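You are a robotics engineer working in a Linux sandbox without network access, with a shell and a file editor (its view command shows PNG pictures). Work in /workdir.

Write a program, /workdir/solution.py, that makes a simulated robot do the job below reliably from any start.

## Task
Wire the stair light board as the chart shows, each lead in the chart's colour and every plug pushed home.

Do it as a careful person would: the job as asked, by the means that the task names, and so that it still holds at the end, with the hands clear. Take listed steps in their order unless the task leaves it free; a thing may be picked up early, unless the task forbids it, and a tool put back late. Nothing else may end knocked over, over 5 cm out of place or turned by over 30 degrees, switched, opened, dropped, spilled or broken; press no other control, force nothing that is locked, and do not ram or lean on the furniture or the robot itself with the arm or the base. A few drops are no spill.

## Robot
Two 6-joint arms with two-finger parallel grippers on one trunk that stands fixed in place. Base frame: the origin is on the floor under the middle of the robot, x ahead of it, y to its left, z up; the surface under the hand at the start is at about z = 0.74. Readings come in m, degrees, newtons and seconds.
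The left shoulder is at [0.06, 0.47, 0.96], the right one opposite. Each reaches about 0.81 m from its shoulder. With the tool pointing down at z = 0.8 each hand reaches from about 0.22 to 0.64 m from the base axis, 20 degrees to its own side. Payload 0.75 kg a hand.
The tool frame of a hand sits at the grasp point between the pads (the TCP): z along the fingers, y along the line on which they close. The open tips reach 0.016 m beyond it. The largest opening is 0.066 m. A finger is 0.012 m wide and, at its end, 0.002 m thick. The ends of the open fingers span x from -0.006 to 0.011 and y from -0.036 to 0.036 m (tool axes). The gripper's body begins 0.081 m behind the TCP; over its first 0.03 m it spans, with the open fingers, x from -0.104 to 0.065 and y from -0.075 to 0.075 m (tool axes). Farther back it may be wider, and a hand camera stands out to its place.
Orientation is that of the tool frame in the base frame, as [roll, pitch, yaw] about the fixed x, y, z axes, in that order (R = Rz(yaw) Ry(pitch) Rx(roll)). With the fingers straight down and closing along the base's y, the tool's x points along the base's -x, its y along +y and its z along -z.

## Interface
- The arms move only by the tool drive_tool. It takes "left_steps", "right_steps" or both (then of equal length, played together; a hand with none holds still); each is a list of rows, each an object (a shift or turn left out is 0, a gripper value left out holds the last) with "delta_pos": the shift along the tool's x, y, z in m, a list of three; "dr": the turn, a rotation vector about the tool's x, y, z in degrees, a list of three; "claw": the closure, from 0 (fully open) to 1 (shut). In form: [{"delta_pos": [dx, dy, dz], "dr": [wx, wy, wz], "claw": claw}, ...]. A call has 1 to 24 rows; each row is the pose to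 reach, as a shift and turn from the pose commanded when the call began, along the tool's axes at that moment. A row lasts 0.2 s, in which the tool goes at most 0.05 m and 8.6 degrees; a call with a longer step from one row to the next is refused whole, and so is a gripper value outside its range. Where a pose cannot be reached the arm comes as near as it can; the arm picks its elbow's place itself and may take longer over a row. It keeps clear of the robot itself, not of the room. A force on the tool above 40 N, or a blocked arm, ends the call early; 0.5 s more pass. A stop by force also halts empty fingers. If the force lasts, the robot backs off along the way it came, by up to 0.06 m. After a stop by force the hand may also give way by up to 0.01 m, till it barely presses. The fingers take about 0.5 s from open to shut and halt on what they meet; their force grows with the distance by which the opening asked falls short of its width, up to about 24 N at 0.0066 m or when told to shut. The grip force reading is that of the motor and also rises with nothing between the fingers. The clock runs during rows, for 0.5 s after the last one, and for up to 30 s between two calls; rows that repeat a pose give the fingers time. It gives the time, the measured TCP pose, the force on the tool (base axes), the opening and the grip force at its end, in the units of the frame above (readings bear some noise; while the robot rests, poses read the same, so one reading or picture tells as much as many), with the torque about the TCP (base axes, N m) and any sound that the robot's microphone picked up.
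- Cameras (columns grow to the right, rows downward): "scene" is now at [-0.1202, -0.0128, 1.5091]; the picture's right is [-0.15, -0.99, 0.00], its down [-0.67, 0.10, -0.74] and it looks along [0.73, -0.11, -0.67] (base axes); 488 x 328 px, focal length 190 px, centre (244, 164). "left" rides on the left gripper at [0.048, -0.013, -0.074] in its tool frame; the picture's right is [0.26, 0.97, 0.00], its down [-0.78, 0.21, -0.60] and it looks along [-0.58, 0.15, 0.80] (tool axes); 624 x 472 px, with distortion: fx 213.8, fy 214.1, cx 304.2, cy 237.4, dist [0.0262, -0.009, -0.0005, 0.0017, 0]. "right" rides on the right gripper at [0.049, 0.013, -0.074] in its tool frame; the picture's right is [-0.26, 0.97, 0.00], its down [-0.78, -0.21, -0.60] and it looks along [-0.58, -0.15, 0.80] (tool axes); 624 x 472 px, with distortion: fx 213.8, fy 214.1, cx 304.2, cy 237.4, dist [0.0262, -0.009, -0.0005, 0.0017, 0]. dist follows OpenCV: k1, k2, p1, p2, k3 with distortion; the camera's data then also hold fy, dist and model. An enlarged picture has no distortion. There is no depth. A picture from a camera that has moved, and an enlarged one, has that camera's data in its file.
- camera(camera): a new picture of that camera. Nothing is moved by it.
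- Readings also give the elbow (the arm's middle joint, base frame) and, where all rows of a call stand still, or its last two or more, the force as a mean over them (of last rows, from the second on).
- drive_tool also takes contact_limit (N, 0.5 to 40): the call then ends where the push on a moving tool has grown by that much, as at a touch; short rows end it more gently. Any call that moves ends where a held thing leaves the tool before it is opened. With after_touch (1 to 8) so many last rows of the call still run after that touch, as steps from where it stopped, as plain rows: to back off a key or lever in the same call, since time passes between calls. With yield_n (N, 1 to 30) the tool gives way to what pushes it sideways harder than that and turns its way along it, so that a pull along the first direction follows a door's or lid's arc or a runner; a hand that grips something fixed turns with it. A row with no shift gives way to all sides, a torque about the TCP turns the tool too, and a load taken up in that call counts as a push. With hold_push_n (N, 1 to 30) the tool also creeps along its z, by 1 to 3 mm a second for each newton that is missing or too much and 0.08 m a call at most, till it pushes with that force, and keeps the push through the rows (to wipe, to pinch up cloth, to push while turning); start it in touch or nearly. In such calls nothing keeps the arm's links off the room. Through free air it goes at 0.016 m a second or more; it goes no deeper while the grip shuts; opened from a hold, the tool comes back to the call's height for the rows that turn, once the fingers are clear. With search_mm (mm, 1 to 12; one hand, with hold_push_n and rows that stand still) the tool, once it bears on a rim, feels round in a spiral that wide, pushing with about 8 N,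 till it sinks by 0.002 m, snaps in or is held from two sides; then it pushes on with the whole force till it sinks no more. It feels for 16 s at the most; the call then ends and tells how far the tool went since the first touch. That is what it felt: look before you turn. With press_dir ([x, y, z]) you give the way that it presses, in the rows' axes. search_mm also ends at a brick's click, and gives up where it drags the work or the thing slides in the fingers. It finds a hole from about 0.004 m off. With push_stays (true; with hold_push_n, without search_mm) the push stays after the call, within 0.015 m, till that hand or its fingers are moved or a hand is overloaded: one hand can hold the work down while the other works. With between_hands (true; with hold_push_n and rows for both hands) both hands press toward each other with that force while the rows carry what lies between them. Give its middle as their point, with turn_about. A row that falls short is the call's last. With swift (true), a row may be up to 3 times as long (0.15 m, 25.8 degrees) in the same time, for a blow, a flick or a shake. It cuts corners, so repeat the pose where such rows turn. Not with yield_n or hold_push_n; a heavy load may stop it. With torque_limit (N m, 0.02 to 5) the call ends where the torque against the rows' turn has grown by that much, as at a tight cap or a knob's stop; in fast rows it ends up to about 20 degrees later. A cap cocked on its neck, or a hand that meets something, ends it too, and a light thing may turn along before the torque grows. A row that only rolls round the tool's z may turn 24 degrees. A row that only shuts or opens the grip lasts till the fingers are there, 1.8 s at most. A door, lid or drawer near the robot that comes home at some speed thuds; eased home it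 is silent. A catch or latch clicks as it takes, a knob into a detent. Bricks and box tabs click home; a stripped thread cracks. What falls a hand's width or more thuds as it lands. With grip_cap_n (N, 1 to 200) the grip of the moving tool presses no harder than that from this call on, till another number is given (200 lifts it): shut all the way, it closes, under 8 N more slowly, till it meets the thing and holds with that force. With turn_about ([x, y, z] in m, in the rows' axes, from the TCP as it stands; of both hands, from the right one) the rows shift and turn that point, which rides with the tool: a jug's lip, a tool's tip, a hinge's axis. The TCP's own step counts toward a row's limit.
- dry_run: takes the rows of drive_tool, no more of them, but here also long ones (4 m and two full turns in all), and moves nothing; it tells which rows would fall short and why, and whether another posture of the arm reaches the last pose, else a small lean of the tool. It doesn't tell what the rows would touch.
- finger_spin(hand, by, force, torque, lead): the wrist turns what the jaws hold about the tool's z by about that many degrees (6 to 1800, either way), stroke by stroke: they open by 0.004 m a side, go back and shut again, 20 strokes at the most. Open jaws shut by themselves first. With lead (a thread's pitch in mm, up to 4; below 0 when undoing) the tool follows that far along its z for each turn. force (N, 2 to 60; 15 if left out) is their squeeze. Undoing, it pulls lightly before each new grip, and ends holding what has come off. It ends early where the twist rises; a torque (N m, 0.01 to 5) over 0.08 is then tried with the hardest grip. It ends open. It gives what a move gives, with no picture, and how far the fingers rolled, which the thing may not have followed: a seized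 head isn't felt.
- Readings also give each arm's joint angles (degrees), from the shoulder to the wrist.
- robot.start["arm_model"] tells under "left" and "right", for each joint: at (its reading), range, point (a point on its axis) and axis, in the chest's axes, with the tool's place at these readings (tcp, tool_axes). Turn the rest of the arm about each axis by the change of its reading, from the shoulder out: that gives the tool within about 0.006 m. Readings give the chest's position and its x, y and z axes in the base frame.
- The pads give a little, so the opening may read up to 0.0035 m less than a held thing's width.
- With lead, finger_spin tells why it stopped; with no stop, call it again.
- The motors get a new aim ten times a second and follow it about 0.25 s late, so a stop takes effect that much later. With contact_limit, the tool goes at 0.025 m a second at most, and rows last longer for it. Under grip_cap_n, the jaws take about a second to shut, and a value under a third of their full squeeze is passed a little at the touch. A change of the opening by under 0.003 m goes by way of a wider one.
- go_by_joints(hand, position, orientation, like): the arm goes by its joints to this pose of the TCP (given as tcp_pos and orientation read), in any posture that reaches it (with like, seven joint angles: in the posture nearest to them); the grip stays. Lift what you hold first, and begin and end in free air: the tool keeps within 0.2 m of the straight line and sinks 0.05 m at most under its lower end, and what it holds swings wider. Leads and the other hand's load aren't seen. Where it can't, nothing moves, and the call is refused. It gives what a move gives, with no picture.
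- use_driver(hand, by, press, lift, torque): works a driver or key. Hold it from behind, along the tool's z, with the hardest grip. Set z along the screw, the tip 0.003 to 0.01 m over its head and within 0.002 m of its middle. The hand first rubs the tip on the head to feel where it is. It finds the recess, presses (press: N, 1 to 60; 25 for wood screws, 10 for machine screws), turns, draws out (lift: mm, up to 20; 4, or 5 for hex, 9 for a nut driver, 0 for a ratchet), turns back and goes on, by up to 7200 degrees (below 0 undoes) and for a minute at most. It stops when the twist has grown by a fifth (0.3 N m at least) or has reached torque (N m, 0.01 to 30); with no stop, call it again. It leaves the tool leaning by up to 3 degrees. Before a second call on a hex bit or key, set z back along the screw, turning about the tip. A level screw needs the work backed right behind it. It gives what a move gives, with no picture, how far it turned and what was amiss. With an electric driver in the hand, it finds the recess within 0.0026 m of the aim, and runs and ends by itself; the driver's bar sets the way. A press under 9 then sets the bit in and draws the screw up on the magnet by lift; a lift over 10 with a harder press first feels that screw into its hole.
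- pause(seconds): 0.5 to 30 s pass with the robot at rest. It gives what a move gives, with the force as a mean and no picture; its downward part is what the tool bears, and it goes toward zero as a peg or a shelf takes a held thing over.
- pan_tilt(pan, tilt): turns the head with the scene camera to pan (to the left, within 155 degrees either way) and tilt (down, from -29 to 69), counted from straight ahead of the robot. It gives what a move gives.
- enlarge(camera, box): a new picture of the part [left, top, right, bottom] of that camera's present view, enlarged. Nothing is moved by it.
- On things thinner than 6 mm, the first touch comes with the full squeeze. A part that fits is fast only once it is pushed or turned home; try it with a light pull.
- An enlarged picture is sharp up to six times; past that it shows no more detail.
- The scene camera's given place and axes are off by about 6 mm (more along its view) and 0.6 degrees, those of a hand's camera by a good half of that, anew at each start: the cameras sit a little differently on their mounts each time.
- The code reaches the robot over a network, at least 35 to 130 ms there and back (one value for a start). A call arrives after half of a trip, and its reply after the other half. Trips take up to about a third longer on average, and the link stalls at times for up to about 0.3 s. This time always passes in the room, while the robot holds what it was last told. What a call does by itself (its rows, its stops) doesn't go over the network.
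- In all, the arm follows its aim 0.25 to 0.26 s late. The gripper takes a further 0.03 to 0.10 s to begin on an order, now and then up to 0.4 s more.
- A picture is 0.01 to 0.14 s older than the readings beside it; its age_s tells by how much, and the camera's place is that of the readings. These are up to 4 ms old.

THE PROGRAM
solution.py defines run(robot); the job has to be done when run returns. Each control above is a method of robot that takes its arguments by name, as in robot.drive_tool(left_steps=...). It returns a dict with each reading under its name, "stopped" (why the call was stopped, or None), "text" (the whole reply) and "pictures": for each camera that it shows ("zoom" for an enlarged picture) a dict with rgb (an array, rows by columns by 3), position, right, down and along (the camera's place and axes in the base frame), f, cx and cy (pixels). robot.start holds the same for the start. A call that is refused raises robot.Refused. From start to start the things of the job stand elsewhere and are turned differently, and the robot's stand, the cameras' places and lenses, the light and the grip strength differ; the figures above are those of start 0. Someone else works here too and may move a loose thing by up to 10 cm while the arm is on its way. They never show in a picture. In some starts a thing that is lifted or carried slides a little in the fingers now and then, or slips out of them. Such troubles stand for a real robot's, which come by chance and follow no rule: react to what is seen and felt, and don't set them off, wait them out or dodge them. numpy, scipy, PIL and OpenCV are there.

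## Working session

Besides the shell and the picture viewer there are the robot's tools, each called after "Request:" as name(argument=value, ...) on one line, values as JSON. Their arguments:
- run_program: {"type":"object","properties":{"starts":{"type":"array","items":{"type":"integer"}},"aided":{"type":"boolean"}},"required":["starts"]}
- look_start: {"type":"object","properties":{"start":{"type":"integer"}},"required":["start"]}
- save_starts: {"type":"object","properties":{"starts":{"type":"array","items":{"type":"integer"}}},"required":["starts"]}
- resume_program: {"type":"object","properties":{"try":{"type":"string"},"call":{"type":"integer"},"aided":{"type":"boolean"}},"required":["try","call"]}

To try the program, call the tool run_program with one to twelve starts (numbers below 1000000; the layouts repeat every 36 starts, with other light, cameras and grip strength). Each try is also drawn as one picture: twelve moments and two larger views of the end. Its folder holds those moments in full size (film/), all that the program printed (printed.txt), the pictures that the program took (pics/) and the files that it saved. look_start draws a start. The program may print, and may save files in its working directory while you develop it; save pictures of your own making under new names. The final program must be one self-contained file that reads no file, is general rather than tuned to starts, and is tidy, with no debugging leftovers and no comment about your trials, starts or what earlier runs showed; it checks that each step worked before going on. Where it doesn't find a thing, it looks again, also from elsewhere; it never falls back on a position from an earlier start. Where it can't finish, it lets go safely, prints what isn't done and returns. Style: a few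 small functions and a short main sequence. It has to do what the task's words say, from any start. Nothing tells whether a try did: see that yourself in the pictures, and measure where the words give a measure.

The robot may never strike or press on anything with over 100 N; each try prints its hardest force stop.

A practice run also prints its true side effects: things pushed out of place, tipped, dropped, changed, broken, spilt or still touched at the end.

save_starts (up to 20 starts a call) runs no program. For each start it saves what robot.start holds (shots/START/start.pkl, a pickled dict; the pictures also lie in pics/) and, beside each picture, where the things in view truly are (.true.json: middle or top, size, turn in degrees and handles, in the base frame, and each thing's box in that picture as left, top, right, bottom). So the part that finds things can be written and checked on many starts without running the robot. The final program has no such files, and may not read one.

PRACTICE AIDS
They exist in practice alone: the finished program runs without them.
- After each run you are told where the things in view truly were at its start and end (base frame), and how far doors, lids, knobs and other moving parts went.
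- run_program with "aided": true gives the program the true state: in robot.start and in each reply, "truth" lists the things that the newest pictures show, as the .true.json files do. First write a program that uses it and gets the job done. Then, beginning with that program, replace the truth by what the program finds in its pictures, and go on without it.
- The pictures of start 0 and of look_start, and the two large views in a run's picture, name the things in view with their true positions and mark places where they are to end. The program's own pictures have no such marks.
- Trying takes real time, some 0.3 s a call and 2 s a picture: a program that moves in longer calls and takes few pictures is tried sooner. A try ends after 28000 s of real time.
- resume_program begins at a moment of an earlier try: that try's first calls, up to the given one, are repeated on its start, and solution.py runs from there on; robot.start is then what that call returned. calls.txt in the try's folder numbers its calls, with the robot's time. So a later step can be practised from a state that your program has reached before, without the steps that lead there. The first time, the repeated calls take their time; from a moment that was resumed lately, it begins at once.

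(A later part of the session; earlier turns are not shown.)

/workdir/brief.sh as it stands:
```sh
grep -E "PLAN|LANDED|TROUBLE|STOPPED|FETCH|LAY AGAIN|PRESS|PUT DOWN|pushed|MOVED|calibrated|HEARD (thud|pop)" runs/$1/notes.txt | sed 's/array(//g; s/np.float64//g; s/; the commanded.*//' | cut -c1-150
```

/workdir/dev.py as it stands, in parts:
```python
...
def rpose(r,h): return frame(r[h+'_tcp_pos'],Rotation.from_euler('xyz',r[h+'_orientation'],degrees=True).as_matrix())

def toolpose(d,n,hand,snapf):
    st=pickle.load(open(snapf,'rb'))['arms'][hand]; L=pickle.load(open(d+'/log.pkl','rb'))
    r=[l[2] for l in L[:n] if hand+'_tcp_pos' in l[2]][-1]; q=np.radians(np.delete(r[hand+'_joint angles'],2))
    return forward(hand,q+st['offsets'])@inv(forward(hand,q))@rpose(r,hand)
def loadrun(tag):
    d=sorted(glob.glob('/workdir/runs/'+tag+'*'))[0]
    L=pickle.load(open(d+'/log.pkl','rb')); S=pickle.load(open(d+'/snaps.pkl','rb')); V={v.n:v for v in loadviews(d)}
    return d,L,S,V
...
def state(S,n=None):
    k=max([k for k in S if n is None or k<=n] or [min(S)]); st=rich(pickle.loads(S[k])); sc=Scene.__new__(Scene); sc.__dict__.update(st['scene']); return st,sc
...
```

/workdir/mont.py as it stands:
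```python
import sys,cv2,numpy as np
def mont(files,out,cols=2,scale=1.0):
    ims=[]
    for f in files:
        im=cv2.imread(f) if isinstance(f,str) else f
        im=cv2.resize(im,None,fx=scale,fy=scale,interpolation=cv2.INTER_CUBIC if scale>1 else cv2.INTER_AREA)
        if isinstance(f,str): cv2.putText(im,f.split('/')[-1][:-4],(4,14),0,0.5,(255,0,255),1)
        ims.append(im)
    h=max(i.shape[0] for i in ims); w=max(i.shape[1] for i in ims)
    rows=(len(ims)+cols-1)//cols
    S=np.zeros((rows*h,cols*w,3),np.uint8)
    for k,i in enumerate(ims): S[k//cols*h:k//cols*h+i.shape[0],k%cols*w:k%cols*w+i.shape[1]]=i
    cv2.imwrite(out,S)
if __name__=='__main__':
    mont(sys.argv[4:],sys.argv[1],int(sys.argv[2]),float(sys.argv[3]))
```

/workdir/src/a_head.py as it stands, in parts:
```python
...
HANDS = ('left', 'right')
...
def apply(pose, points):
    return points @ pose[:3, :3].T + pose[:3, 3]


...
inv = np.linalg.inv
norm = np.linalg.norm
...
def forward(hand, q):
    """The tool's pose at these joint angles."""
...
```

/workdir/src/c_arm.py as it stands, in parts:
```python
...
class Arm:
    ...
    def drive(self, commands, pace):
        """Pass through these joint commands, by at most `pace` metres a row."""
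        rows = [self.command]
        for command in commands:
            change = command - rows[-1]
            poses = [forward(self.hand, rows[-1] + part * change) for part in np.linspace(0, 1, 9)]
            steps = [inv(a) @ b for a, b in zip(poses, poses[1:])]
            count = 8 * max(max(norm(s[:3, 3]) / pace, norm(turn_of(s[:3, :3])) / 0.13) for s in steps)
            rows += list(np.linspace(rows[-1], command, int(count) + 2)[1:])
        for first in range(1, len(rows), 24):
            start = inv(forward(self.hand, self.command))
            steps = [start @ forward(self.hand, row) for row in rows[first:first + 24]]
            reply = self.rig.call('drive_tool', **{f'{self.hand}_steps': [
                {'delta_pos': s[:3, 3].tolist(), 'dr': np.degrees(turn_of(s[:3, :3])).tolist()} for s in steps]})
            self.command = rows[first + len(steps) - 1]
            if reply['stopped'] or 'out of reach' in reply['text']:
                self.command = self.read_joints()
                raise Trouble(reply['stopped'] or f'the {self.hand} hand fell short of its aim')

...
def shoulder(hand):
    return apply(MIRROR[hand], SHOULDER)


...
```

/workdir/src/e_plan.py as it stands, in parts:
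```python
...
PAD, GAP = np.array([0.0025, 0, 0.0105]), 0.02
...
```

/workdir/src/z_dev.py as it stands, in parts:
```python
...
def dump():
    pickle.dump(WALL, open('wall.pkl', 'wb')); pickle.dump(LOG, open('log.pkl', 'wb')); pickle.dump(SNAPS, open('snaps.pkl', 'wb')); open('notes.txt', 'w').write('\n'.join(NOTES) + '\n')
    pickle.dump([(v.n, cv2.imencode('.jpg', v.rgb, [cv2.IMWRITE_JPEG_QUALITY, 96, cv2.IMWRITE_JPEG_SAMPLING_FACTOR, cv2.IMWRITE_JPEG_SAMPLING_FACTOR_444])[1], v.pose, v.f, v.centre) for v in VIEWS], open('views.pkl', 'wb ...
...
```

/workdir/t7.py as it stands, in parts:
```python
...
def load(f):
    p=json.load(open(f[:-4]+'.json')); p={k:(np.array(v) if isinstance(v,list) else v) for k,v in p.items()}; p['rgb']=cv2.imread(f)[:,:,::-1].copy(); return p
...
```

```bash
cd /workdir; for s in 0 8 6 16 22; do echo "=== $s"; sh brief.sh 021_start$s; done
```

```text
=== 0
[40] calibrated 17 0.5691500960079304 [ 0.4993 -0.0729  0.775 ] -85.79511056773201 {'left': ([ 1.34,  0.64, -0.61, -2.56, -0.6 ,  3.27]), [ 0.2, -0.4,
[44] PLAN 5.1 right [ 0.573 -0.303  0.746] th90 g0 (0.3) -> upstairs 1 b55 sw15 (3.4) L[ 11. -13.]
[74] pushed True 13.9
[82] LANDED ([24.1, 40.4,  6. ]), (62.0), (-102.0))
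[82] PLAN 6.0 right [ 0.541 -0.094  0.781] th100 g8 (2.1) -> downstairs 1 b55 sw-15 (1.0)
[110] pushed True 13.8
[118] PLAN 5.0 left [0.616 0.266 0.746] th100 g0 (0.9) -> downstairs 2 b55 sw0 (1.8) L[ 37. -21.]
[148] pushed True 14.3
[155] LANDED ([ 74.8, -35.7,   6. ]), (155.0), (-66.0))
[155] PLAN 2.0 right [ 0.469 -0.15   0.781] th90 g0 (0.1) -> upstairs 2 b55 sw0 (0.4)
[184] pushed True 14.2
[191] PLAN 3.0 left [0.523 0.347 0.746] th80 g0 (0.3) -> downstairs COM b55 sw0 (2.1) L[-35. -43.]
[223] pushed True 14.3
[230] LANDED ([ -13.9, -130.7,  -29. ]), (194.0), (-86.0))
[230] LAY AGAIN 1.8 left [0.512 0.058 0.79 ] th40 g90 (0.1) -> downstairs COM b40 sw0 (1.7) L[-35. -43.]
[241] TROUBLE the plug does not come out
[242] STOPPED stopped in row 1 (left hand): the arm was blocked
[252] PRESS 0.3 left [0.512 0.058 0.79 ] th40 g90 (0.3)
[261] TROUBLE the fingers did not get round the plug
[265] PRESS 0.3 left [0.512 0.058 0.79 ] th40 g90 (0.3)
[275] TROUBLE the fingers did not get round the plug
[276] STOPPED stopped in row 5 (left hand): the force on the tool passed its limit at 40 N (the readings are from after the stop)
[280] PRESS 0.3 left [0.512 0.058 0.79 ] th45 g90 (0.3)
[301] pushed False 14.6
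[308] LANDED ([ -26.7, -128. ,  -29. ]), (184.5), (-68.0))
[308] LAY AGAIN 1.8 left [0.512 0.058 0.79 ] th40 g90 (0.1) -> downstairs COM b40 sw0 (1.7) L[-35. -43.]
[319] STOPPED stopped in row 1 (left hand): the force on the tool passed its limit at 40 N (the readings are from after the stop)
[320] STOPPED stopped in row 4 (left hand): the force on the tool passed its limit at 40 N (the readings are from after the stop)
[320] TROUBLE the plug does not come out
[331] PRESS 0.3 left [0.512 0.058 0.79 ] th40 g90 (0.3)
[348] pushed False 14.5
[355] LANDED ([ -26.7, -127.7,  -29. ]), (184.1), (-68.0))
[355] LAY AGAIN 1.8 left [0.512 0.058 0.79 ] th40 g90 (0.1) -> downstairs COM b40 sw0 (1.7) L[-35. -43.]
[365] STOPPED stopped in row 2 (left hand): the force on the tool passed its limit at 40 N (the readings are from after the stop)
[366] STOPPED stopped in row 4 (left hand): the force on the tool passed its limit at 40 N (the readings are from after the stop)
[367] STOPPED stopped in row 5 (left hand): the force on the tool passed its limit at 40 N (the readings are from after the stop)
[367] TROUBLE the plug does not come out
[378] PRESS 0.3 left [0.512 0.058 0.79 ] th40 g90 (0.3)
[387] TROUBLE the fingers did not get round the plug
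[391] PRESS 0.3 left [0.512 0.058 0.79 ] th40 g90 (0.3)
[407] pushed False 14.7
[414] PLAN 2.6 right [ 0.443 -0.382  0.746] th60 g0 (0.7) -> upstairs COM b45 sw0 (1.7) L[ 26. -28.]
[442] pushed True 13.5
[449] LANDED ([  1.5, -36.3,   6. ]), (141.2), (-109.0))
[449] PLAN 2.5 right [ 0.463 -0.077  0.781] th90 g0 (0.5) -> lamp L b55 sw0 (0.7)
[474] pushed True 13.8
[481] PLAN 3.5 left [0.545 0.195 0.746] th90 g0 (0.6) -> fuse IN b55 sw0 (1.6) L[  9. -38.]
[514] pushed False 2.1
[529] pushed False -0.5
[549] pushed True 15.0
[556] LANDED ([ 75.7, -98.4,   6. ]), (171.1), (-31.0))
[556] PLAN 1.3 right [ 0.407 -0.156  0.781] th80 g0 (0.2) -> supply L b55 sw0 (0.4)
[581] pushed True 13.4
[588] PLAN 3.7 right [ 0.429 -0.457  0.746] th60 g0 (0.6) -> lamp N b45 sw0 (2.8) L[ -0. -23.]
[601] TROUBLE the blue plug was not made out between the fingers
[603] PUT DOWN 3.9 right [ 0.44  -0.092  0.781] th60 g0 (0.6)
    if sum('TROUBLE' in n for n in NOTES) >= MAXTROUBLE or len(LOG) > MAXCALLS: raise SystemError('dev limit')
=== 8
[38] calibrated 16 0.3345550535854459 [0.5222 0.0773 0.7763] -91.96305594251474 {'left': ([ 0.76,  0.22, -0.27, -1.34, -0.21, -0.86]), [-1.7,  1.5,  3
[42] PLAN 4.4 left [0.471 0.425 0.746] th60 g0 (0.7) -> downstairs 1 b50 sw-15 (3.6) L[-15. -15.]
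[63] pushed True 14.3
[70] LANDED ([ 7. , 13.8,  6. ]), (101.9), (-99.0))
[70] PLAN 5.8 left [0.536 0.07  0.782] th100 g8 (1.6) -> upstairs 1 b55 sw15 (1.3)
[97] pushed True 14.8
[105] PLAN 3.6 right [ 0.529 -0.196  0.746] th80 g0 (0.8) -> upstairs 2 b55 sw0 (2.1) L[-40. -17.]
[137] pushed True 15.2
[144] LANDED ([-39.8, -33.2,   6. ]), (124.8), (-94.0))
[144] PLAN 2.2 left [0.49  0.118 0.782] th90 g0 (0.3) -> downstairs 2 b55 sw0 (0.4)
[174] pushed True 14.1
[181] PLAN 3.7 left [0.601 0.487 0.746] th90 g0 (0.3) -> downstairs COM b55 sw-15 (2.0) L[-28. -32.]
[213] pushed True 14.5
[221] LANDED ([ -5.5, -18. ,   6. ]), (130.9), (-67.0))
[221] PLAN 2.5 left [0.504 0.083 0.782] th90 g8 (0.7) -> fuse OUT b55 sw0 (0.4)
[246] pushed True 14.4
[253] PLAN 3.3 right [ 0.417 -0.274  0.746] th60 g0 (0.7) -> upstairs COM b45 sw0 (2.3) L[ 32. -39.]
[286] pushed True 14.9
[293] LANDED ([  5.9, -35.6,   6. ]), (136.9), (-103.0))
[293] PLAN 3.4 left [0.486 0.073 0.782] th90 g8 (1.0) -> lamp L b55 sw0 (1.0)
[303] TROUBLE the fingers did not get round the plug
[307] LANDED ([  5.9, -35.6,   6. ]), (136.9), (-103.0))
[307] PLAN 4.2 left [0.486 0.073 0.782] th90 g8 (1.7) -> lamp L b55 sw0 (1.0)
[335] pushed True 13.5
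[343] PLAN 3.9 left [0.596 0.327 0.746] th90 g0 (0.6) -> fuse IN b55 sw0 (1.9) L[ 18. -64.]
[375] pushed True 14.3
[382] LANDED ([ 70.3, -52.8,   6. ]), (169.1), (-19.0))
[382] PLAN 3.1 left [0.467 0.009 0.782] th70 g8 (1.5) -> supply L b50 sw15 (0.4)
[384] STOPPED stopped in row 22 (left hand): the arm was blocked
[384] TROUBLE stopped in row 22 (left hand): the arm was blocked
[388] LANDED ([ 71.4, -52.9,   6. ]), (170.2), (-21.0))
[388] PLAN 3.8 left [0.467 0.008 0.782] th80 g8 (1.8) -> supply L b55 sw15 (0.6)
[397] TROUBLE the fingers did not get round the plug
[401] LANDED ([ 71.7, -54.6,   6. ]), (170.1), (-25.0))
[401] PLAN 5.1 left [0.465 0.008 0.782] th90 g16 (2.4) -> supply L b55 sw15 (0.6)
[412] TROUBLE the fingers did not get round the plug
[416] LANDED ([ 71.9, -54.3,   6. ]), (170.4), (-24.0))
[416] PLAN 5.3 left [0.466 0.007 0.782] th60 g8 (4.0) -> supply L b50 sw15 (0.4)
[436] STOPPED stopped in row 1 (left hand): the held thing left the tool
[439] TROUBLE the left hand does not hold the plug
[447] LANDED ([  6. , -80.2,   6. ]), (101.5), (-71.0))
[447] LAY AGAIN 3.8 left [0.438 0.175 0.791] th40 g90 (0.2) -> fuse IN b40 sw0 (3.6) L[  3. -27.]
[461] HEARD pop
[462] TROUBLE the left hand fell short of its aim
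[463] PUT DOWN 4.1 left [0.522 0.172 0.782] th50 g0 (0.8)
[474] PLAN 3.9 left [0.419 0.073 0.782] th90 g0 (0.2) -> fuse IN b55 sw-15 (2.3) L[ 18. -64.]
[485] TROUBLE the fingers did not get round the plug
    if sum('TROUBLE' in n for n in NOTES) >= MAXTROUBLE or len(LOG) > MAXCALLS: raise SystemError('dev limit')
=== 6
[40] calibrated 17 0.3544194670894553 [ 0.3826 -0.0341  0.7762] -89.20999976439222 {'left': ([-0.8 , -0.44,  0.31,  2.09, -1.  ,  1.41]), [ 1.2, -1.5,
[44] PLAN 2.2 left [0.465 0.326 0.746] th70 g0 (0.4) -> downstairs 1 b50 sw0 (1.3) L[41. 33.]
[70] pushed True 14.1
[77] LANDED ([89.2, 52.7,  6. ]), (152.5), (-53.0))
[77] PLAN 1.9 right [ 0.436 -0.123  0.782] th80 g0 (0.8) -> upstairs 1 b55 sw0 (0.4)
[103] pushed True 13.4
[110] PLAN 2.1 right [ 0.308 -0.305  0.746] th60 g0 (0.5) -> upstairs 2 b50 sw0 (1.4) L[-42. -12.]
[139] pushed True 13.9
[146] LANDED ([-14.3, -21.5,   6. ]), (97.8), (-89.0))
[146] PLAN 2.4 left [ 0.361 -0.02   0.782] th90 g8 (0.6) -> downstairs 2 b55 sw0 (0.4)
[172] pushed True 14.0
[179] PLAN 2.2 left [0.482 0.439 0.746] th70 g0 (0.4) -> downstairs COM b50 sw0 (1.3) L[-31. -37.]
[211] pushed True 13.7
[218] LANDED ([-33.4, -75.8,   6. ]), (137.6), (-70.0))
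[218] PLAN 1.8 left [ 0.306 -0.002  0.782] th80 g0 (0.6) -> fuse OUT b50 sw0 (0.2)
[249] pushed True 14.7
[256] PLAN 2.3 right [ 0.386 -0.359  0.746] th60 g0 (0.6) -> upstairs COM b45 sw0 (1.4) L[ 30. -34.]
[282] pushed True 14.6
[289] LANDED ([  7.8, -55. ,   6. ]), (144.6), (-107.0))
[289] PLAN 2.3 right [ 0.328 -0.043  0.782] th80 g0 (0.7) -> lamp L b50 sw0 (0.6)
[306] pushed False 2.6
[320] pushed True 13.8
[327] PLAN 3.2 left [0.395 0.221 0.746] th70 g0 (0.6) -> fuse IN b40 sw0 (1.6) L[  5. -32.]
[359] pushed True 15.1
[366] LANDED ([80.3, 14. ,  6. ]), (202.9), (4.0))
[366] PLAN 6.2 right [ 0.398 -0.114  0.782] th80 g16 (4.4) -> supply L b45 sw0 (0.4)
[375] STOPPED stopped in row 5 (right hand): the arm was blocked
[375] TROUBLE stopped in row 5 (right hand): the arm was blocked
[377] PUT DOWN 3.4 right [ 0.319 -0.088  0.782] th90 g0 (0.1)
[386] PLAN 2.6 left [ 0.313 -0.078  0.782] th60 g0 (0.7) -> supply L b40 sw0 (1.4) L[-60.  21.]
[396] STOPPED stopped in row 9 (left hand): the held thing left the tool
[396] HEARD thud
[396] TROUBLE stopped in row 9 (left hand): the held thing left the tool
[403] PLAN 2.4 left [0.316 0.179 0.746] th60 g0 (0.5) -> fuse IN b40 sw-15 (1.5) L[-20.  -1.]
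[406] TROUBLE the red plug is not where it was seen
[410] PLAN 2.5 left [0.369 0.183 0.746] th60 g0 (0.6) -> fuse IN b40 sw-15 (1.5) L[-20.  -1.]
[413] TROUBLE the red plug is not where it was seen
[417] PLAN 2.7 left [0.316 0.179 0.746] th70 g0 (0.3) -> fuse IN b45 sw-15 (1.7) L[-20.  -1.]
[420] TROUBLE the red plug is not where it was seen
[424] PLAN 3.2 left [0.316 0.179 0.746] th80 g0 (0.1) -> fuse IN b55 sw-30 (2.4) L[-20.  -1.]
[427] TROUBLE the red plug is not where it was seen
[431] PLAN 3.3 left [0.369 0.182 0.746] th80 g0 (0.3) -> fuse IN b55 sw-30 (2.4) L[-20.  -1.]
[434] TROUBLE the red plug is not where it was seen
    if sum('TROUBLE' in n for n in NOTES) >= MAXTROUBLE or len(LOG) > MAXCALLS: raise SystemError('dev limit')
=== 16
[40] calibrated 17 0.24730742495515837 [ 0.3204 -0.057   0.7764] -86.53561322473391 {'left': ([ 0.96,  0.2 , -0.41, -3.26,  1.15,  1.65]), [ 3.9, -1.1
[44] PLAN 1.9 left [0.408 0.274 0.746] th70 g0 (0.4) -> downstairs 1 b50 sw0 (1.0) L[38. 29.]
[71] pushed True 15.2
[78] LANDED ([32.1, 15.9,  6. ]), (118.1), (-87.0))
[78] PLAN 1.3 right [ 0.338 -0.088  0.782] th70 g0 (0.6) -> upstairs 1 b50 sw0 (0.2)
[104] pushed True 15.3
[111] PLAN 2.9 right [ 0.329 -0.336  0.746] th60 g0 (0.6) -> upstairs 2 b50 sw0 (2.2) L[-45.  -7.]
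[139] pushed True 15.3
[146] LANDED ([-25.5, -42.2,   6. ]), (120.2), (-90.0))
[146] PLAN 2.0 left [ 0.277 -0.034  0.782] th90 g0 (0.2) -> downstairs 2 b55 sw0 (0.4)
[171] pushed True 14.8
[178] PLAN 3.7 right [ 0.274 -0.388  0.746] th60 g0 (0.5) -> upstairs COM b45 sw0 (2.9) L[ 27. -29.]
[205] pushed True 15.4
[212] LANDED ([ 33.8, -39.2,   6. ]), (114.2), (-117.0))
[212] PLAN 3.4 right [ 0.283 -0.093  0.782] th80 g8 (0.7) -> lamp L b40 sw15 (0.9)
[238] pushed True 15.7
[246] PLAN 5.1 left [0.377 0.368 0.746] th60 g0 (0.6) -> fuse OUT b40 sw-15 (4.0) L[-47.   6.]
[254] TROUBLE the fingers did not get round the plug
[258] PLAN 5.1 left [0.343 0.162 0.746] th60 g0 (0.6) -> fuse OUT b40 sw-15 (4.0) L[-47.   6.]
[286] pushed True 14.8
[300] LANDED ([-44.8,  92.6,   6. ]), (173.3), (85.0))
[300] LAY AGAIN 4.2 left [0.266 0.09  0.791] th35 g90 (0.3) -> fuse OUT b35 sw-15 (3.9) L[-47.   6.]
[311] HEARD pop
[327] pushed True 15.4
[335] LANDED ([-37.1,  62. ,   6. ]), (155.7), (79.0))
[335] PLAN 16.3 right [ 0.38  -0.016  0.782] th100 g0 (12.2) -> downstairs COM b55 sw-15 (1.0)
[346] STOPPED stopped in row 4 (right hand): the force on the tool passed its limit at 842 N (the readings are from after the stop)
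[346] TROUBLE stopped in row 4 (right hand): the force on the tool passed its limit at 842 N (the readings are from after the stop)
[353] STOPPED stopped in row 3 (right hand): the force on the tool passed its limit at 40 N (the readings are from after the stop)
[354] STOPPED stopped in row 4 (right hand): the force on the tool passed its limit at 40 N (the readings are from after the stop)
[354] HEARD pop
[355] STOPPED stopped in row 6 (right hand): the force on the tool passed its limit at 40 N (the readings are from after the stop)
[358] BOARD MOVED [ 0.3281 -0.0295  0.7764]
[358] LANDED ([-113.4,   39.8,    6. ]), (92.6), (-29.0))
[358] LAY AGAIN 2.0 left [0.267 0.115 0.791] th35 g90 (0.4) -> fuse OUT b35 sw-15 (1.7) L[-45.   2.]
[367] HEARD pop
[372] TROUBLE the red plug was not made out between the fingers
[374] PUT DOWN 4.9 left [0.287 0.002 0.782] th60 g0 (0.5)
[379] STOPPED stopped in row 3 (right hand): the force on the tool passed its limit at 40 N (the readings are from after the stop)
[381] STOPPED stopped in row 6 (right hand): the force on the tool passed its limit at 40 N (the readings are from after the stop)
[381] HEARD pop
[386] BOARD MOVED [ 0.331  -0.0273  0.7764]
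[386] PLAN 2.5 left [0.376 0.368 0.746] th60 g0 (0.6) -> downstairs COM b50 sw0 (1.8) L[-20. -12.]
[418] pushed False 9.1
[426] PRESS 0.0 left [0.337 0.104 0.791] th40 g90 (0.0)
[436] TROUBLE the fingers did not get round the plug
[440] PRESS 0.1 right [0.337 0.104 0.791] th40 g90 (0.1)
[460] pushed True 14.5
[468] LANDED ([-21.9, -38.2,   6. ]), (123.9), (146.0))
[468] PLAN 3.2 right [ 0.29  -0.01   0.782] th70 g8 (1.6) -> fuse OUT b45 sw15 (0.6)
[472] TROUBLE the red plug is not where it was seen
[477] LANDED ([-0. , -3.3,  6. ]), (132.6), (-131.0))
[477] PLAN 3.0 right [ 0.328 -0.028  0.782] th80 g0 (0.7) -> fuse OUT b45 sw15 (0.6)
[480] TROUBLE the red plug is not where it was seen
[484] PLAN 5.2 left [0.234 0.035 0.782] th70 g0 (0.5) -> fuse IN b40 sw-30 (3.7) L[-11. -10.]
[495] TROUBLE the fingers did not get round the plug
    if sum('TROUBLE' in n for n in NOTES) >= MAXTROUBLE or len(LOG) > MAXCALLS: raise SystemError('dev limit')
=== 22
[40] calibrated 16 0.4310154551248581 [ 0.3835 -0.0622  0.7756] -91.87230257186413 {'left': ([-0.87, -0.36,  0.28,  2.11,  1.48,  0.81]), [ 1.1, -0.8,
[44] PLAN 2.4 left [0.494 0.257 0.746] th80 g0 (0.3) -> downstairs 1 b55 sw0 (1.4) L[43. 38.]
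[76] pushed True 14.0
[83] LANDED ([60.7, 36.1,  6. ]), (131.3), (-66.0))
[83] PLAN 1.4 right [ 0.418 -0.124  0.782] th80 g0 (0.3) -> upstairs 1 b55 sw0 (0.4)
[109] pushed True 13.1
[116] PLAN 2.4 right [ 0.409 -0.368  0.746] th70 g0 (0.3) -> upstairs 2 b50 sw0 (1.7) L[-40. -17.]
[147] pushed True 14.2
[154] LANDED ([-96.9,  41.9,   6. ]), (155.0), (-139.0))
[154] PLAN 3.4 left [0.428 0.033 0.782] th90 g8 (1.6) -> downstairs 2 b55 sw0 (0.4)
[162] TROUBLE the fingers did not get round the plug
[166] LANDED ([-96.8,  41.9,   6. ]), (155.0), (-140.0))
[166] PLAN 4.0 left [0.429 0.033 0.782] th100 g8 (1.3) -> downstairs 2 b55 sw0 (0.4)
[174] TROUBLE the fingers did not get round the plug
[179] LANDED ([-96.7,  41.9,   6. ]), (154.8), (-140.0))
[179] PLAN 5.3 right [0.429 0.033 0.782] th90 g16 (2.0) -> downstairs 2 b55 sw-30 (1.2)
[213] pushed True 13.6
[221] PLAN 2.1 left [0.344 0.283 0.746] th60 g0 (0.6) -> downstairs COM b50 sw0 (1.4) L[-29. -32.]
[248] pushed True 14.3
[255] LANDED ([-47.8, -48.8,   6. ]), (108.6), (-98.0))
[255] PLAN 2.1 left [ 0.336 -0.013  0.782] th90 g0 (0.3) -> fuse OUT b55 sw0 (0.4)
[283] pushed True 14.1
[290] PLAN 2.2 right [ 0.297 -0.344  0.746] th60 g0 (0.5) -> upstairs COM b45 sw0 (1.4) L[ 32. -39.]
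[316] pushed True 14.1
[323] LANDED ([77.3,  0.3,  6. ]), (57.3), (-109.0))
[323] PLAN 5.6 right [ 0.381 -0.139  0.782] th100 g0 (2.2) -> lamp L b55 sw15 (1.1)
[352] pushed True 13.4
[361] PLAN 2.5 left [0.392 0.194 0.746] th60 g0 (0.7) -> fuse IN b40 sw0 (1.4) L[ 18. -64.]
[387] pushed False 0.1
[401] pushed True 14.2
[408] LANDED ([ 83.4, -87.5,   6. ]), (178.5), (-22.0))
[408] PLAN 1.1 right [ 0.293 -0.143  0.782] th60 g0 (0.6) -> supply L b40 sw0 (0.1)
[417] STOPPED stopped in row 2 (right hand): the arm was blocked (hand on something outside)
[417] TROUBLE stopped in row 2 (right hand): the arm was blocked (hand on something outside)
[421] LANDED ([ 86.1, -88.6,   6. ]), (181.2), (-23.0))
[421] PLAN 2.0 right [ 0.292 -0.145  0.782] th80 g0 (0.2) -> supply L b45 sw15 (0.4)
[445] pushed False -5.9
[469] pushed True 12.3
[477] PLAN 5.7 right [ 0.516 -0.479  0.746] th80 g0 (0.2) -> supply N b40 sw0 (3.7) L[-55.  -2.]
[480] TROUBLE the fingers cannot get at the blue plug
[484] PLAN 6.2 right [ 0.516 -0.479  0.746] th70 g8 (1.5) -> supply N b40 sw0 (3.7) L[-55.  -2.]
[495] TROUBLE the fingers did not get round the plug
[499] PLAN 7.0 right [ 0.507 -0.439  0.746] th90 g0 (0.5) -> supply N b40 sw0 (3.7) L[-55.  -2.]
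[510] TROUBLE the fingers did not get round the plug
[514] PLAN 7.9 right [ 0.516 -0.472  0.746] th60 g8 (3.7) -> supply N b40 sw0 (3.7) L[-55.  -2.]
[530] TROUBLE the right hand fell short of its aim
[532] PUT DOWN 5.1 right [ 0.351 -0.114  0.782] th80 g0 (0.3)
    if sum('TROUBLE' in n for n in NOTES) >= MAXTROUBLE or len(LOG) > MAXCALLS: raise SystemError('dev limit')
```

```bash
cd /workdir; cat > seg.py <<'E'
import sys,re,glob
d=glob.glob('/workdir/runs/'+sys.argv[1]+'*')[0]
for r in sys.argv[2:]:
    a,b=map(int,r.split('-')); print('--',r)
    for l in open(d+'/notes.txt'):
        m=re.match(r'\[(\d+)\]',l)
        if m and a<=int(m[1])<=b: print(l.rstrip().replace('array(','').replace('np.float64','')[:190])
E
cat > t23.py <<'E'
exec(open('dev.py').read())
tag=sys.argv[1]; d,L,S,V=loadrun(tag); st,sc=state(S)
for rng in sys.argv[2:]:
    a,b=map(int,rng.split('-')); print('---',rng)
    for n in range(a,b+1):
        name,k,r,cmd=L[n-1]
        h=[x for x in HANDS if x+'_steps' in k]
        if not h: print(n,name); continue
        h=h[0]; off=st['arms'][h]['offsets']
        q=np.radians(np.delete(r[h+'_joint angles'],2)); P=forward(h,q+off)@inv(forward(h,q))@rpose(r,h)
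        print(n,h[0],'rows',len(k[h+'_steps']),'pad',(apply(inv(sc.board)@P,PAD)*1000).round(1),'F',np.round(r[h+'_force']),'lag',np.degrees(q-cmd[h]).round(1),'q',np.degrees(q).round(0),'w',r[h+'_width'])
E
python3 seg.py 021_start8 293-303 388-397 401-412 474-485; python3 t23.py 021_start8 294-303 389-397 402-412 475-485
```

```text
-- 293-303
[293] snap 5 loose 7 standing 7 home t 409.1
[293] LANDED ([  5.9, -35.6,   6. ]), (136.9), (-103.0))
[293] PLAN 3.4 left [0.486 0.073 0.782] th90 g8 (1.0) -> lamp L b55 sw0 (1.0)
[296] locate [-4.8  0.5  2.6] [-0.89  0.34 -0.31] 0.88 TRUE d[-1. -1. -1.] z0.785 tilt 72/72
[298] locate [ 0.5 -0.1  1. ] [-0.89  0.35 -0.31] 0.9 TRUE d[-0. -1.  0.] z0.785 tilt 72/72
[303] at grasp [2.3 0.  3.8]
[303] TROUBLE the fingers did not get round the plug
-- 388-397
[388] snap 3 loose 9 standing 9 home t 538.5
[388] LANDED ([ 71.4, -52.9,   6. ]), (170.2), (-21.0))
[388] PLAN 3.8 left [0.467 0.008 0.782] th80 g8 (1.8) -> supply L b55 sw15 (0.6)
[391] locate [-0.3 -0.9  0.3] [-0.39 -0.92 -0.  ] 0.94 TRUE d[-0. -0.  1.] z0.782 tilt 90/90
[397] at grasp [ 1.5 -2.6 -4.5]
[397] TROUBLE the fingers did not get round the plug
-- 401-412
[401] snap 3 loose 9 standing 9 home t 557.8
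[401] LANDED ([ 71.7, -54.6,   6. ]), (170.1), (-25.0))
[401] PLAN 5.1 left [0.465 0.008 0.782] th90 g16 (2.4) -> supply L b55 sw15 (0.6)
[404] locate [ 0.1 -1.8  0.9] [-0.44 -0.9   0.01] 0.99 TRUE d[ 0. -2.  1.] z0.782 tilt 90/90
[412] at grasp [ 6.   3.  -0.9]
[412] TROUBLE the fingers did not get round the plug
-- 474-485
[474] snap 4 loose 8 standing 8 home t 671.4
[474] PLAN 3.9 left [0.419 0.073 0.782] th90 g0 (0.2) -> fuse IN b55 sw-15 (2.3) L[ 18. -64.]
[477] locate [-1.8  0.3 -0. ] [-0.98  0.19 -0.  ] 0.93 TRUE d[ 0. -0.  0.] z0.782 tilt 90/90
[485] at grasp [-0.6 -0.1 -4.4]
[485] TROUBLE the fingers did not get round the plug
--- 294-303
294 l rows 1 pad [-512.5 -263.9  267.3] F [ 1. -1. -1.] lag [ 0.1  0.5  0.7  0.1 -0.3  0.1] q [-31. -21. 113.   1.  87. -30.] w 0.0197
295 l rows 22 pad [  3.7 -25.4  46. ] F [ 7. -5.  1.] lag [ 70.2  76.2 -66.2   7.5 -12.   53.2] q [39. 55. 46.  9. 76. 24.] w 0.0197
296 enlarge
297 l rows 4 pad [  5.5 -40.   35.3] F [ 10. -11.  -4.] lag [  4.6  -3.   10.2 -10.7  -8.2   1.1] q [43. 50. 56. -2. 67. 25.] w 0.0197
298 enlarge
299 l rows 3 pad [  5.4 -36.5  22.9] F [ 2. -2.  4.] lag [-0.2  3.6  0.3  0.  -1.8 -0.3] q [43. 51. 57. -2. 65. 25.] w 0.0197
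300 l rows 1 pad [  4.2 -36.9   9.8] F [-9.  8.  2.] lag [-0.   1.9 -0.   0.  -0.7 -0.3] q [43. 53. 57. -2. 64. 25.] w 0.0197
301 l rows 1 pad [  8.2 -33.8  11.4] F [-8.  7.  1.] lag [-0.2  0.9 -0.3  0.3  0.2 -0.2] q [43. 53. 55. -2. 64. 25.] w 0.0197
302 l rows 1 pad [  7.1 -34.2  10.2] F [10. -8. -3.] lag [-0.1  0.6  0.6 -0.2  0.2 -0.2] q [43. 53. 56. -2. 64. 25.] w 0.0197
303 l rows 1 pad [  6.6 -37.1   7. ] F [ 12. -12.  -4.] lag [-0.1  2.1  0.4 -0.2  0.1 -0.1] q [43. 53. 56. -2. 64. 25.] w 0.0197
--- 389-397
389 l rows 1 pad [-506.5 -267.2  265.3] F [5. 2. 3.] lag [-0.4 -0.5  1.4  1.6 -0.3 -0.9] q [-32. -22. 114.   3.  87. -31.] w 0.0196
390 l rows 23 pad [ 71.9 -59.5  57. ] F [-5.  4. -0.] lag [ 77.5  72.4 -60.3   6.7 -23.2 140.2] q [ 46.  51.  52.   8.  64. 110.] w 0.0196
391 enlarge
392 l rows 3 pad [ 65.4 -51.6  31.2] F [-6.  6.  2.] lag [ 0.3  2.8  0.2  0.1 -1.8  0.3] q [ 45.  53.  52.   8.  63. 111.] w 0.0196
393 l rows 1 pad [ 65.  -51.7  20.7] F [-10.  11.   0.] lag [ 1.2  0.9 -0.8 -0.2  0.5  0.2] q [ 45.  55.  50.   8.  64. 111.] w 0.0196
394 l rows 2 pad [ 76.9 -61.7  11.4] F [-8.  8.  2.] lag [ 2.8  0.9 -0.4 -0.3 -1.   0.4] q [ 47.  56.  50.   8.  63. 111.] w 0.0196
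395 l rows 2 pad [ 69.  -51.2   8.2] F [ 3. -4.  3.] lag [ 0.1 -0.2  0.5 -0.2 -0.8  0.6] q [ 45.  57.  50.   8.  62. 111.] w 0.0196
396 l rows 1 pad [ 69.1 -51.3  10. ] F [-10.  10.   2.] lag [ 1.4 -0.2 -0.7 -0.3  0.5  0.5] q [ 45.  57.  49.   8.  63. 111.] w 0.0196
397 l rows 2 pad [ 68.9 -50.2  14. ] F [ 12. -13.  -4.] lag [ 1.3 -0.5 -0.3 -0.2  0.2  0.6] q [ 45.  56.  49.   8.  63. 111.] w 0.0196
--- 402-412
402 l rows 1 pad [-507.3 -267.6  265. ] F [5. 3. 3.] lag [-0.5 -0.4  1.4  1.5 -0.2 -1.4] q [-32. -22. 114.   3.  88. -31.] w 0.0196
403 l rows 23 pad [ 75.2 -66.8  56.1] F [-5.  6. -0.] lag [ 82.6  68.8 -52.8  -7.9 -30.5 148.4] q [ 51.  47.  60.  -7.  57. 119.] w 0.0196
404 enlarge
405 l rows 3 pad [ 67.4 -54.2  30.1] F [-9. 10.  1.] lag [-0.1  3.6 -1.3  0.1 -0.9  0.4] q [ 50.  51.  58.  -6.  56. 119.] w 0.0196
406 l rows 2 pad [ 77.9 -65.6  25.2] F [-2.  3.  3.] lag [ 2.7  0.2  0.  -0.2 -0.2  0.4] q [ 51.  51.  58.  -6.  56. 119.] w 0.0196
407 l rows 2 pad [ 69.8 -56.6  22.7] F [-8. 10.  1.] lag [ 0.   0.2 -0.7 -0.4  0.4  0.6] q [ 50.  52.  57.  -6.  56. 119.] w 0.0196
408 l rows 2 pad [ 68.8 -55.7  27.1] F [ 11. -12.  -4.] lag [ 1.2 -0.7  0.2 -0.4  0.   0.8] q [ 50.  51.  58.  -6.  57. 119.] w 0.0196
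409 l rows 2 pad [ 70.3 -51.5  19.8] F [-8.  9.  2.] lag [ 1.2  2.7 -1.1 -0.3 -0.9  0.5] q [ 50.  52.  57.  -6.  56. 118.] w 0.0196
410 l rows 1 pad [ 69.2 -51.5  10.1] F [-7.  8.  2.] lag [ 1.3  0.6  0.2 -0.2 -0.2  0.7] q [ 50.  53.  56.  -6.  55. 118.] w 0.0196
411 l rows 2 pad [ 72.9 -56.6   8.2] F [-3.  4.  2.] lag [ 2.  -0.3  0.4 -0.6 -0.   0.5] q [ 50.  54.  56.  -6.  56. 118.] w 0.0196
412 l rows 3 pad [ 72.8 -58.2   9.2] F [ 6. -7. -5.] lag [ 0.5 -0.4 -0.5  0.1  0.3  0.5] q [ 50.  54.  56.  -6.  56. 118.] w 0.0196
--- 475-485
475 l rows 1 pad [-512.9 -264.   270. ] F [5. 3. 2.] lag [-1.4  0.2  0.   1.8 -0.2 -1.8] q [-33. -21. 112.   3.  88. -32.] w 0.0196
476 l rows 21 pad [ 16.3 -89.8  66.7] F [-5.  6.  1.] lag [ 78.1  65.6 -50.8  -0.4 -16.2  67.4] q [47. 44. 62.  1. 72. 38.] w 0.0196
477 enlarge
478 l rows 5 pad [  8.5 -98.4  26.7] F [ 2. -1.  3.] lag [ 0.2  1.9  2.3 -0.2 -2.7  0.2] q [47. 46. 65.  1. 68. 38.] w 0.0196
479 l rows 1 pad [ 13.8 -93.1  24.9] F [-9.  9.  2.] lag [ 0.1  0.3 -3.5 -0.6  0.9  0.2] q [47. 48. 63.  1. 68. 38.] w 0.0196
480 l rows 2 pad [ 12.5 -95.2  29.5] F [ 10. -10.  -3.] lag [ 0.1 -1.4 -0.4 -0.5  1.  -0.1] q [47. 47. 64.  1. 68. 37.] w 0.0196
481 l rows 2 pad [  8.8 -98.8  24.4] F [ 6. -5.  0.] lag [ 0.1  1.1 -0.7 -0.7  0.5  0.2] q [47. 47. 65.  1. 68. 37.] w 0.0196
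482 l rows 2 pad [  9.5 -98.8  12.7] F [ 1. -1.  3.] lag [ 0.   0.9 -1.1 -0.6 -1.1  0.2] q [47. 48. 66.  1. 66. 38.] w 0.0196
483 l rows 1 pad [ 14.  -94.3  11. ] F [-5.  6.  2.] lag [-0.   0.3 -3.4 -0.6  1.  -0. ] q [47. 49. 64.  1. 67. 38.] w 0.0196
484 l rows 2 pad [ 12.4 -94.9  15.6] F [ 10. -11.  -4.] lag [ 0.1 -1.5 -0.3 -0.8  0.7  0.1] q [47. 48. 64.  1. 66. 38.] w 0.0196
485 l rows 2 pad [  8.7 -98.9  10.4] F [ 5. -5.  1.] lag [ 0.   1.2 -0.8 -0.7  0.6  0.2] q [47. 48. 65.  1. 66. 38.] w 0.0196
```

```bash
cd /workdir; cat > t23.py <<'E'
exec(open('dev.py').read())
tag=sys.argv[1]; d,L,S,V=loadrun(tag); st,sc=state(S)
for rng in sys.argv[2:]:
    a,b=map(int,rng.split('-')); print('---',rng)
    for n in range(a,b+1):
        name,k,r,cmd=L[n-1]
        h=[x for x in HANDS if x+'_steps' in k]
        if not h: print(n,name); continue
        h=h[0]; off=st['arms'][h]['offsets']
        q=np.radians(np.delete(r[h+'_joint angles'],2)); P=forward(h,q+off)@inv(forward(h,q))@rpose(r,h)
        q0=[np.radians(np.delete(l[2][h+'_joint angles'],2)) for l in L[:n-1] if h+'_joint angles' in l[2]][-1]
        c=L[min(n,len(L)-1)][3][h]
        print(n,h[0],len(k[h+'_steps']),'pad',(apply(inv(sc.board)@P,PAD)*1000).round(1),'F',np.round(r[h+'_force']),'dcmd',np.degrees(c-cmd[h]).round(1),'dq',np.degrees(q-q0).round(1),'lag',np.degrees(q-c).round(1),'w',r[h+'_width'])
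E
python3 t23.py 021_start8 298-303 390-397  476-485
```

```text
--- 298-303
298 enlarge
299 l 3 pad [  5.4 -36.5  22.9] F [ 2. -2.  4.] dcmd [-0.2  3.1  0.3 -0.2 -1.8 -0. ] dq [-0.2  0.9  0.7 -0.2 -2.4 -0.1] lag [-0.   0.5  0.1  0.2 -0.  -0.3] w 0.0197
300 l 1 pad [  4.2 -36.9   9.8] F [-9.  8.  2.] dcmd [ 0.1  1.5 -1.  -0.  -0.8  0. ] dq [ 0.   1.4 -0.1 -0.2 -0.7  0. ] lag [-0.2  0.4  1.   0.   0.1 -0.3] w 0.0197
301 l 1 pad [  8.2 -33.8  11.4] F [-8.  7.  1.] dcmd [ 0.1  0.3 -0.7  0.2  0.   0.1] dq [ 0.   0.5 -1.3  0.3  0.1  0.1] lag [-0.2  0.6  0.4  0.1  0.2 -0.3] w 0.0197
302 l 1 pad [  7.1 -34.2  10.2] F [10. -8. -3.] dcmd [ 0.  -1.4  1.  -0.  -0.1  0. ] dq [ 0.1  0.   0.2 -0.3  0.   0.1] lag [-0.2  2.1 -0.3 -0.2  0.3 -0.2] w 0.0197
303 l 1 pad [  6.6 -37.1   7. ] F [ 12. -12.  -4.] dcmd [ 0.1 -0.3  0.3  0.1 -0.  -0.1] dq [ 0.1  0.   0.7  0.  -0.2  0.1] lag [-0.1  2.3  0.  -0.3  0.1 -0. ] w 0.0197
--- 390-397
390 l 23 pad [ 71.9 -59.5  57. ] F [-5.  4. -0.] dcmd [ 76.2  72.2 -60.7   6.8 -23.1 140.2] dq [ 77.9  72.9 -61.7   5.1 -22.9 141.1] lag [ 1.3  0.2  0.4 -0.2 -0.1 -0. ] w 0.0196
391 enlarge
392 l 3 pad [ 65.4 -51.6  31.2] F [-6.  6.  2.] dcmd [-1.   3.7 -0.7  0.3 -1.3 -0.1] dq [-1.   2.6 -0.2  0.3 -1.7  0.3] lag [ 1.3 -0.9  0.9 -0.2 -0.6  0.4] w 0.0196
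393 l 1 pad [ 65.  -51.7  20.7] F [-10.  11.   0.] dcmd [ 0.   1.2 -0.9 -0.1  0.6 -0.2] dq [-0.1  1.8 -1.7  0.   1.1 -0.2] lag [ 1.2 -0.3  0.1 -0.1 -0.1  0.4] w 0.0196
394 l 2 pad [ 76.9 -61.7  11.4] F [-8.  8.  2.] dcmd [ 1.6  1.3 -0.6 -0.1 -1.2 -0. ] dq [ 1.6  1.2 -0.5 -0.2 -0.9  0. ] lag [ 1.3 -0.4  0.2 -0.2  0.2  0.5] w 0.0196
395 l 2 pad [ 69.  -51.2   8.2] F [ 3. -4.  3.] dcmd [-1.3  0.2  0.4  0.1 -0.3  0. ] dq [-1.2  0.2  0.3  0.  -1.   0.1] lag [ 1.4 -0.4  0.1 -0.3 -0.5  0.5] w 0.0196
396 l 1 pad [ 69.1 -51.3  10. ] F [-10.  10.   2.] dcmd [-0.1  0.  -0.6  0.1  0.7 -0.1] dq [ 0.   0.2 -0.8  0.   1.   0. ] lag [ 1.5 -0.2 -0.1 -0.4 -0.2  0.7] w 0.0196
397 l 2 pad [ 68.9 -50.2  14. ] F [ 12. -13.  -4.] dcmd [-0.1 -2.1  0.5  0.1 -0.1 -0.2] dq [-0.2 -0.3 -0.2  0.2  0.4 -0.1] lag [ 1.4  1.7 -0.8 -0.4  0.3  0.7] w 0.0196
--- 476-485
476 l 21 pad [ 16.3 -89.8  66.7] F [-5.  6.  1.] dcmd [ 78.   66.1 -49.5   0.  -17.1  67.5] dq [ 79.5  65.4 -50.8  -2.2 -16.   69.2] lag [ 0.2 -0.5 -1.2 -0.4  0.8 -0.1] w 0.0196
477 enlarge
478 l 5 pad [  8.5 -98.4  26.7] F [ 2. -1.  3.] dcmd [ 0.   2.8  3.9  0.3 -3.5  0. ] dq [ 0.   2.4  3.5  0.2 -3.5  0.3] lag [ 0.1 -0.9 -1.6 -0.6  0.9  0.2] w 0.0196
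479 l 1 pad [ 13.8 -93.1  24.9] F [-9.  9.  2.] dcmd [ 0.   0.9 -2.5  0.2  0.1 -0.3] dq [ 0.   1.2 -1.9  0.   0.   0. ] lag [ 0.1 -0.6 -1.  -0.7  0.7  0.5] w 0.0196
480 l 2 pad [ 12.5 -95.2  29.5] F [ 10. -10.  -3.] dcmd [ 0.  -2.7  1.5  0.2  0.2 -0.3] dq [ 0.  -0.8  0.6  0.2  0.3 -0.6] lag [ 0.1  1.2 -1.9 -0.7  0.8  0.2] w 0.0196
481 l 2 pad [  8.8 -98.8  24.4] F [ 6. -5.  0.] dcmd [ 0.   1.2  0.9  0.  -0.2  0.2] dq [ 0.  -0.1  1.2  0.  -0.3  0. ] lag [ 0.  -0.1 -1.6 -0.7  0.6 -0.1] w 0.0196
482 l 2 pad [  9.5 -98.8  12.7] F [ 1. -1.  3.] dcmd [ 0.   1.8  0.3 -0.  -1.7  0.3] dq [ 0.   1.   0.5  0.1 -1.7  0.3] lag [-0.  -0.9 -1.4 -0.6  0.6 -0. ] w 0.0196
483 l 1 pad [ 14.  -94.3  11. ] F [-5.  6.  2.] dcmd [ 0.   0.9 -2.3 -0.1  0.2 -0. ] dq [ 0.   1.2 -2.   0.   0.4  0. ] lag [-0.  -0.6 -1.1 -0.5  0.9 -0. ] w 0.0196
484 l 2 pad [ 12.4 -94.9  15.6] F [ 10. -11.  -4.] dcmd [ 0.  -2.6  1.6 -0.1 -0.2  0. ] dq [ 0.1 -0.9  0.8 -0.3 -0.2  0.1] lag [ 0.   1.2 -1.9 -0.7  0.8  0.1] w 0.0196
485 l 2 pad [  8.7 -98.9  10.4] F [ 5. -5.  1.] dcmd [ 0.   1.2  0.8  0.2 -0.1 -0.1] dq [ 0.   0.   1.1  0.  -0.2  0.1] lag [ 0.  -0.  -1.6 -0.8  0.7  0.3] w 0.0196
```

```bash
cd /workdir; cat > t24.py <<'E'
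exec(open('dev.py').read())
rows=[]
for d in sorted(glob.glob('runs/021_*'))+sorted(glob.glob('runs/020_*')):
    L=pickle.load(open(d+'/log.pkl','rb'))
    last={}; bad=set()
    for n in range(1,len(L)-1):
        name,k,r,cmd=L[n-1]
        if r.get('stopped') or 'out of reach' in r.get('text',''):
            print(d,n,r['text'][:400].replace('\n',' | ')) if d.endswith('t8') else None
            bad|={x for x in HANDS if x+'_steps' in k}
        for h in HANDS:
            if h+'_joint angles' not in r: continue
            q=np.radians(np.delete(r[h+'_joint angles'],2))
            if h+'_steps' in k and h in last and h not in bad and r[h+'_width']>0.015 and 'delta_pos' in k[h+'_steps'][0] and len(k[h+'_steps'])<6:
                c=L[n][3][h]; P=forward(h,q)
                rows.append((d[-2:]+h[0],q,np.degrees(q-last[h]),np.degrees(q-c),norm((P[:3,3]-shoulder(h))[:2])))
            last[h]=q
pickle.dump(rows,open('v/lag.pkl','wb'))
for j in range(6):
  for sgn in (1,-1):
    R=[r for r in rows if sgn*r[2][j]>0.25]
    x=np.array([r[4] for r in R]); y=np.array([r[3][j] for r in R])
    print('joint',j+1,'rising' if sgn>0 else 'falling',len(R),' '.join('%.2f:%5.2f±%.2f'%(a,np.median(y[(x>=a)&(x<a+0.1)]),np.std(y[(x>=a)&(x<a+0.1)])) for a in (0.2,0.3,0.4,0.5,0.6) if ((x>=a)&(x<a+0.1)).sum()>1))
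for tag in sorted({r[0] for r in rows}):
    print(tag,[[round(float(np.median([r[3][j] for r in rows if r[0]==tag and sgn*r[2][j]>0.25] or [np.nan])),2) for sgn in (1,-1)] for j in range(3)])
E
python3 t24.py
```

```text
runs/021_start8 384 time_s: 533.9 | left_tcp_pos: [0.537, 0.1305, 0.8219] | left_orientation: [-173.2, -16.9, -105.1] | left_force: [1.9, 1.9, 1.3] | left_wrist_torque: [0.15, -0.01, -0.07] | left_width: 0.0199 | left_gripper_force: 1.0 | left_joint angles: [30.6, 48.2, 0.0, 62.0, 16.7, 59.4, 99.3] | left_elbow: [0.2869, 0.3348, 1.1142] | right_tcp_pos: [0.28, -0.6018, 1.0532] | right_orientation: [-177.4, 1.1, 179.5] | right_force: [-0.4
runs/021_start8 436 time_s: 611.0 | left_tcp_pos: [0.4283, 0.1093, 0.8132] | left_orientation: [-177.1, 48.9, 155.3] | left_force: [1.7, -1.4, -0.5] | left_mean force: [2.73, -3.94, 2.48] | left_wrist_torque: [-0.02, 0.22, -0.04] | left_width: 0.0002 | left_gripper_force: 26.4 | left_joint angles: [50.7, 29.9, 0.0, 115.1, 55.7, -20.2, -36.5] | left_elbow: [0.1869, 0.3097, 1.1895] | right_tcp_pos: [0.2801, -0.6017, 1.0533] | right_orientat
runs/021_start8 462 time_s: 649.5 | left_tcp_pos: [0.4413, 0.1586, 0.874] | left_orientation: [-176.7, 44.8, 145.6] | left_force: [-0.1, -1.6, -6.2] | left_wrist_torque: [-0.1, -0.23, 0.0] | left_width: 0.0106 | left_gripper_force: 32.9 | left_joint angles: [39.3, 16.5, 0.0, 119.3, 14.1, -0.7, -10.6] | left_elbow: [0.1706, 0.3813, 1.2311] | left hand out of reach, approached as far as the arm can: row 1 (row 1: the arm can't take thatTraceback (most recent call last):
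  File "/workdir/t24.py", line 4, in <module>
    L=pickle.load(open(d+'/log.pkl','rb'))
                  ~~~~^^^^^^^^^^^^^^^^^^^
FileNotFoundError: [Errno 2] No such file or directory: 'runs/020_start7/log.pkl'
```

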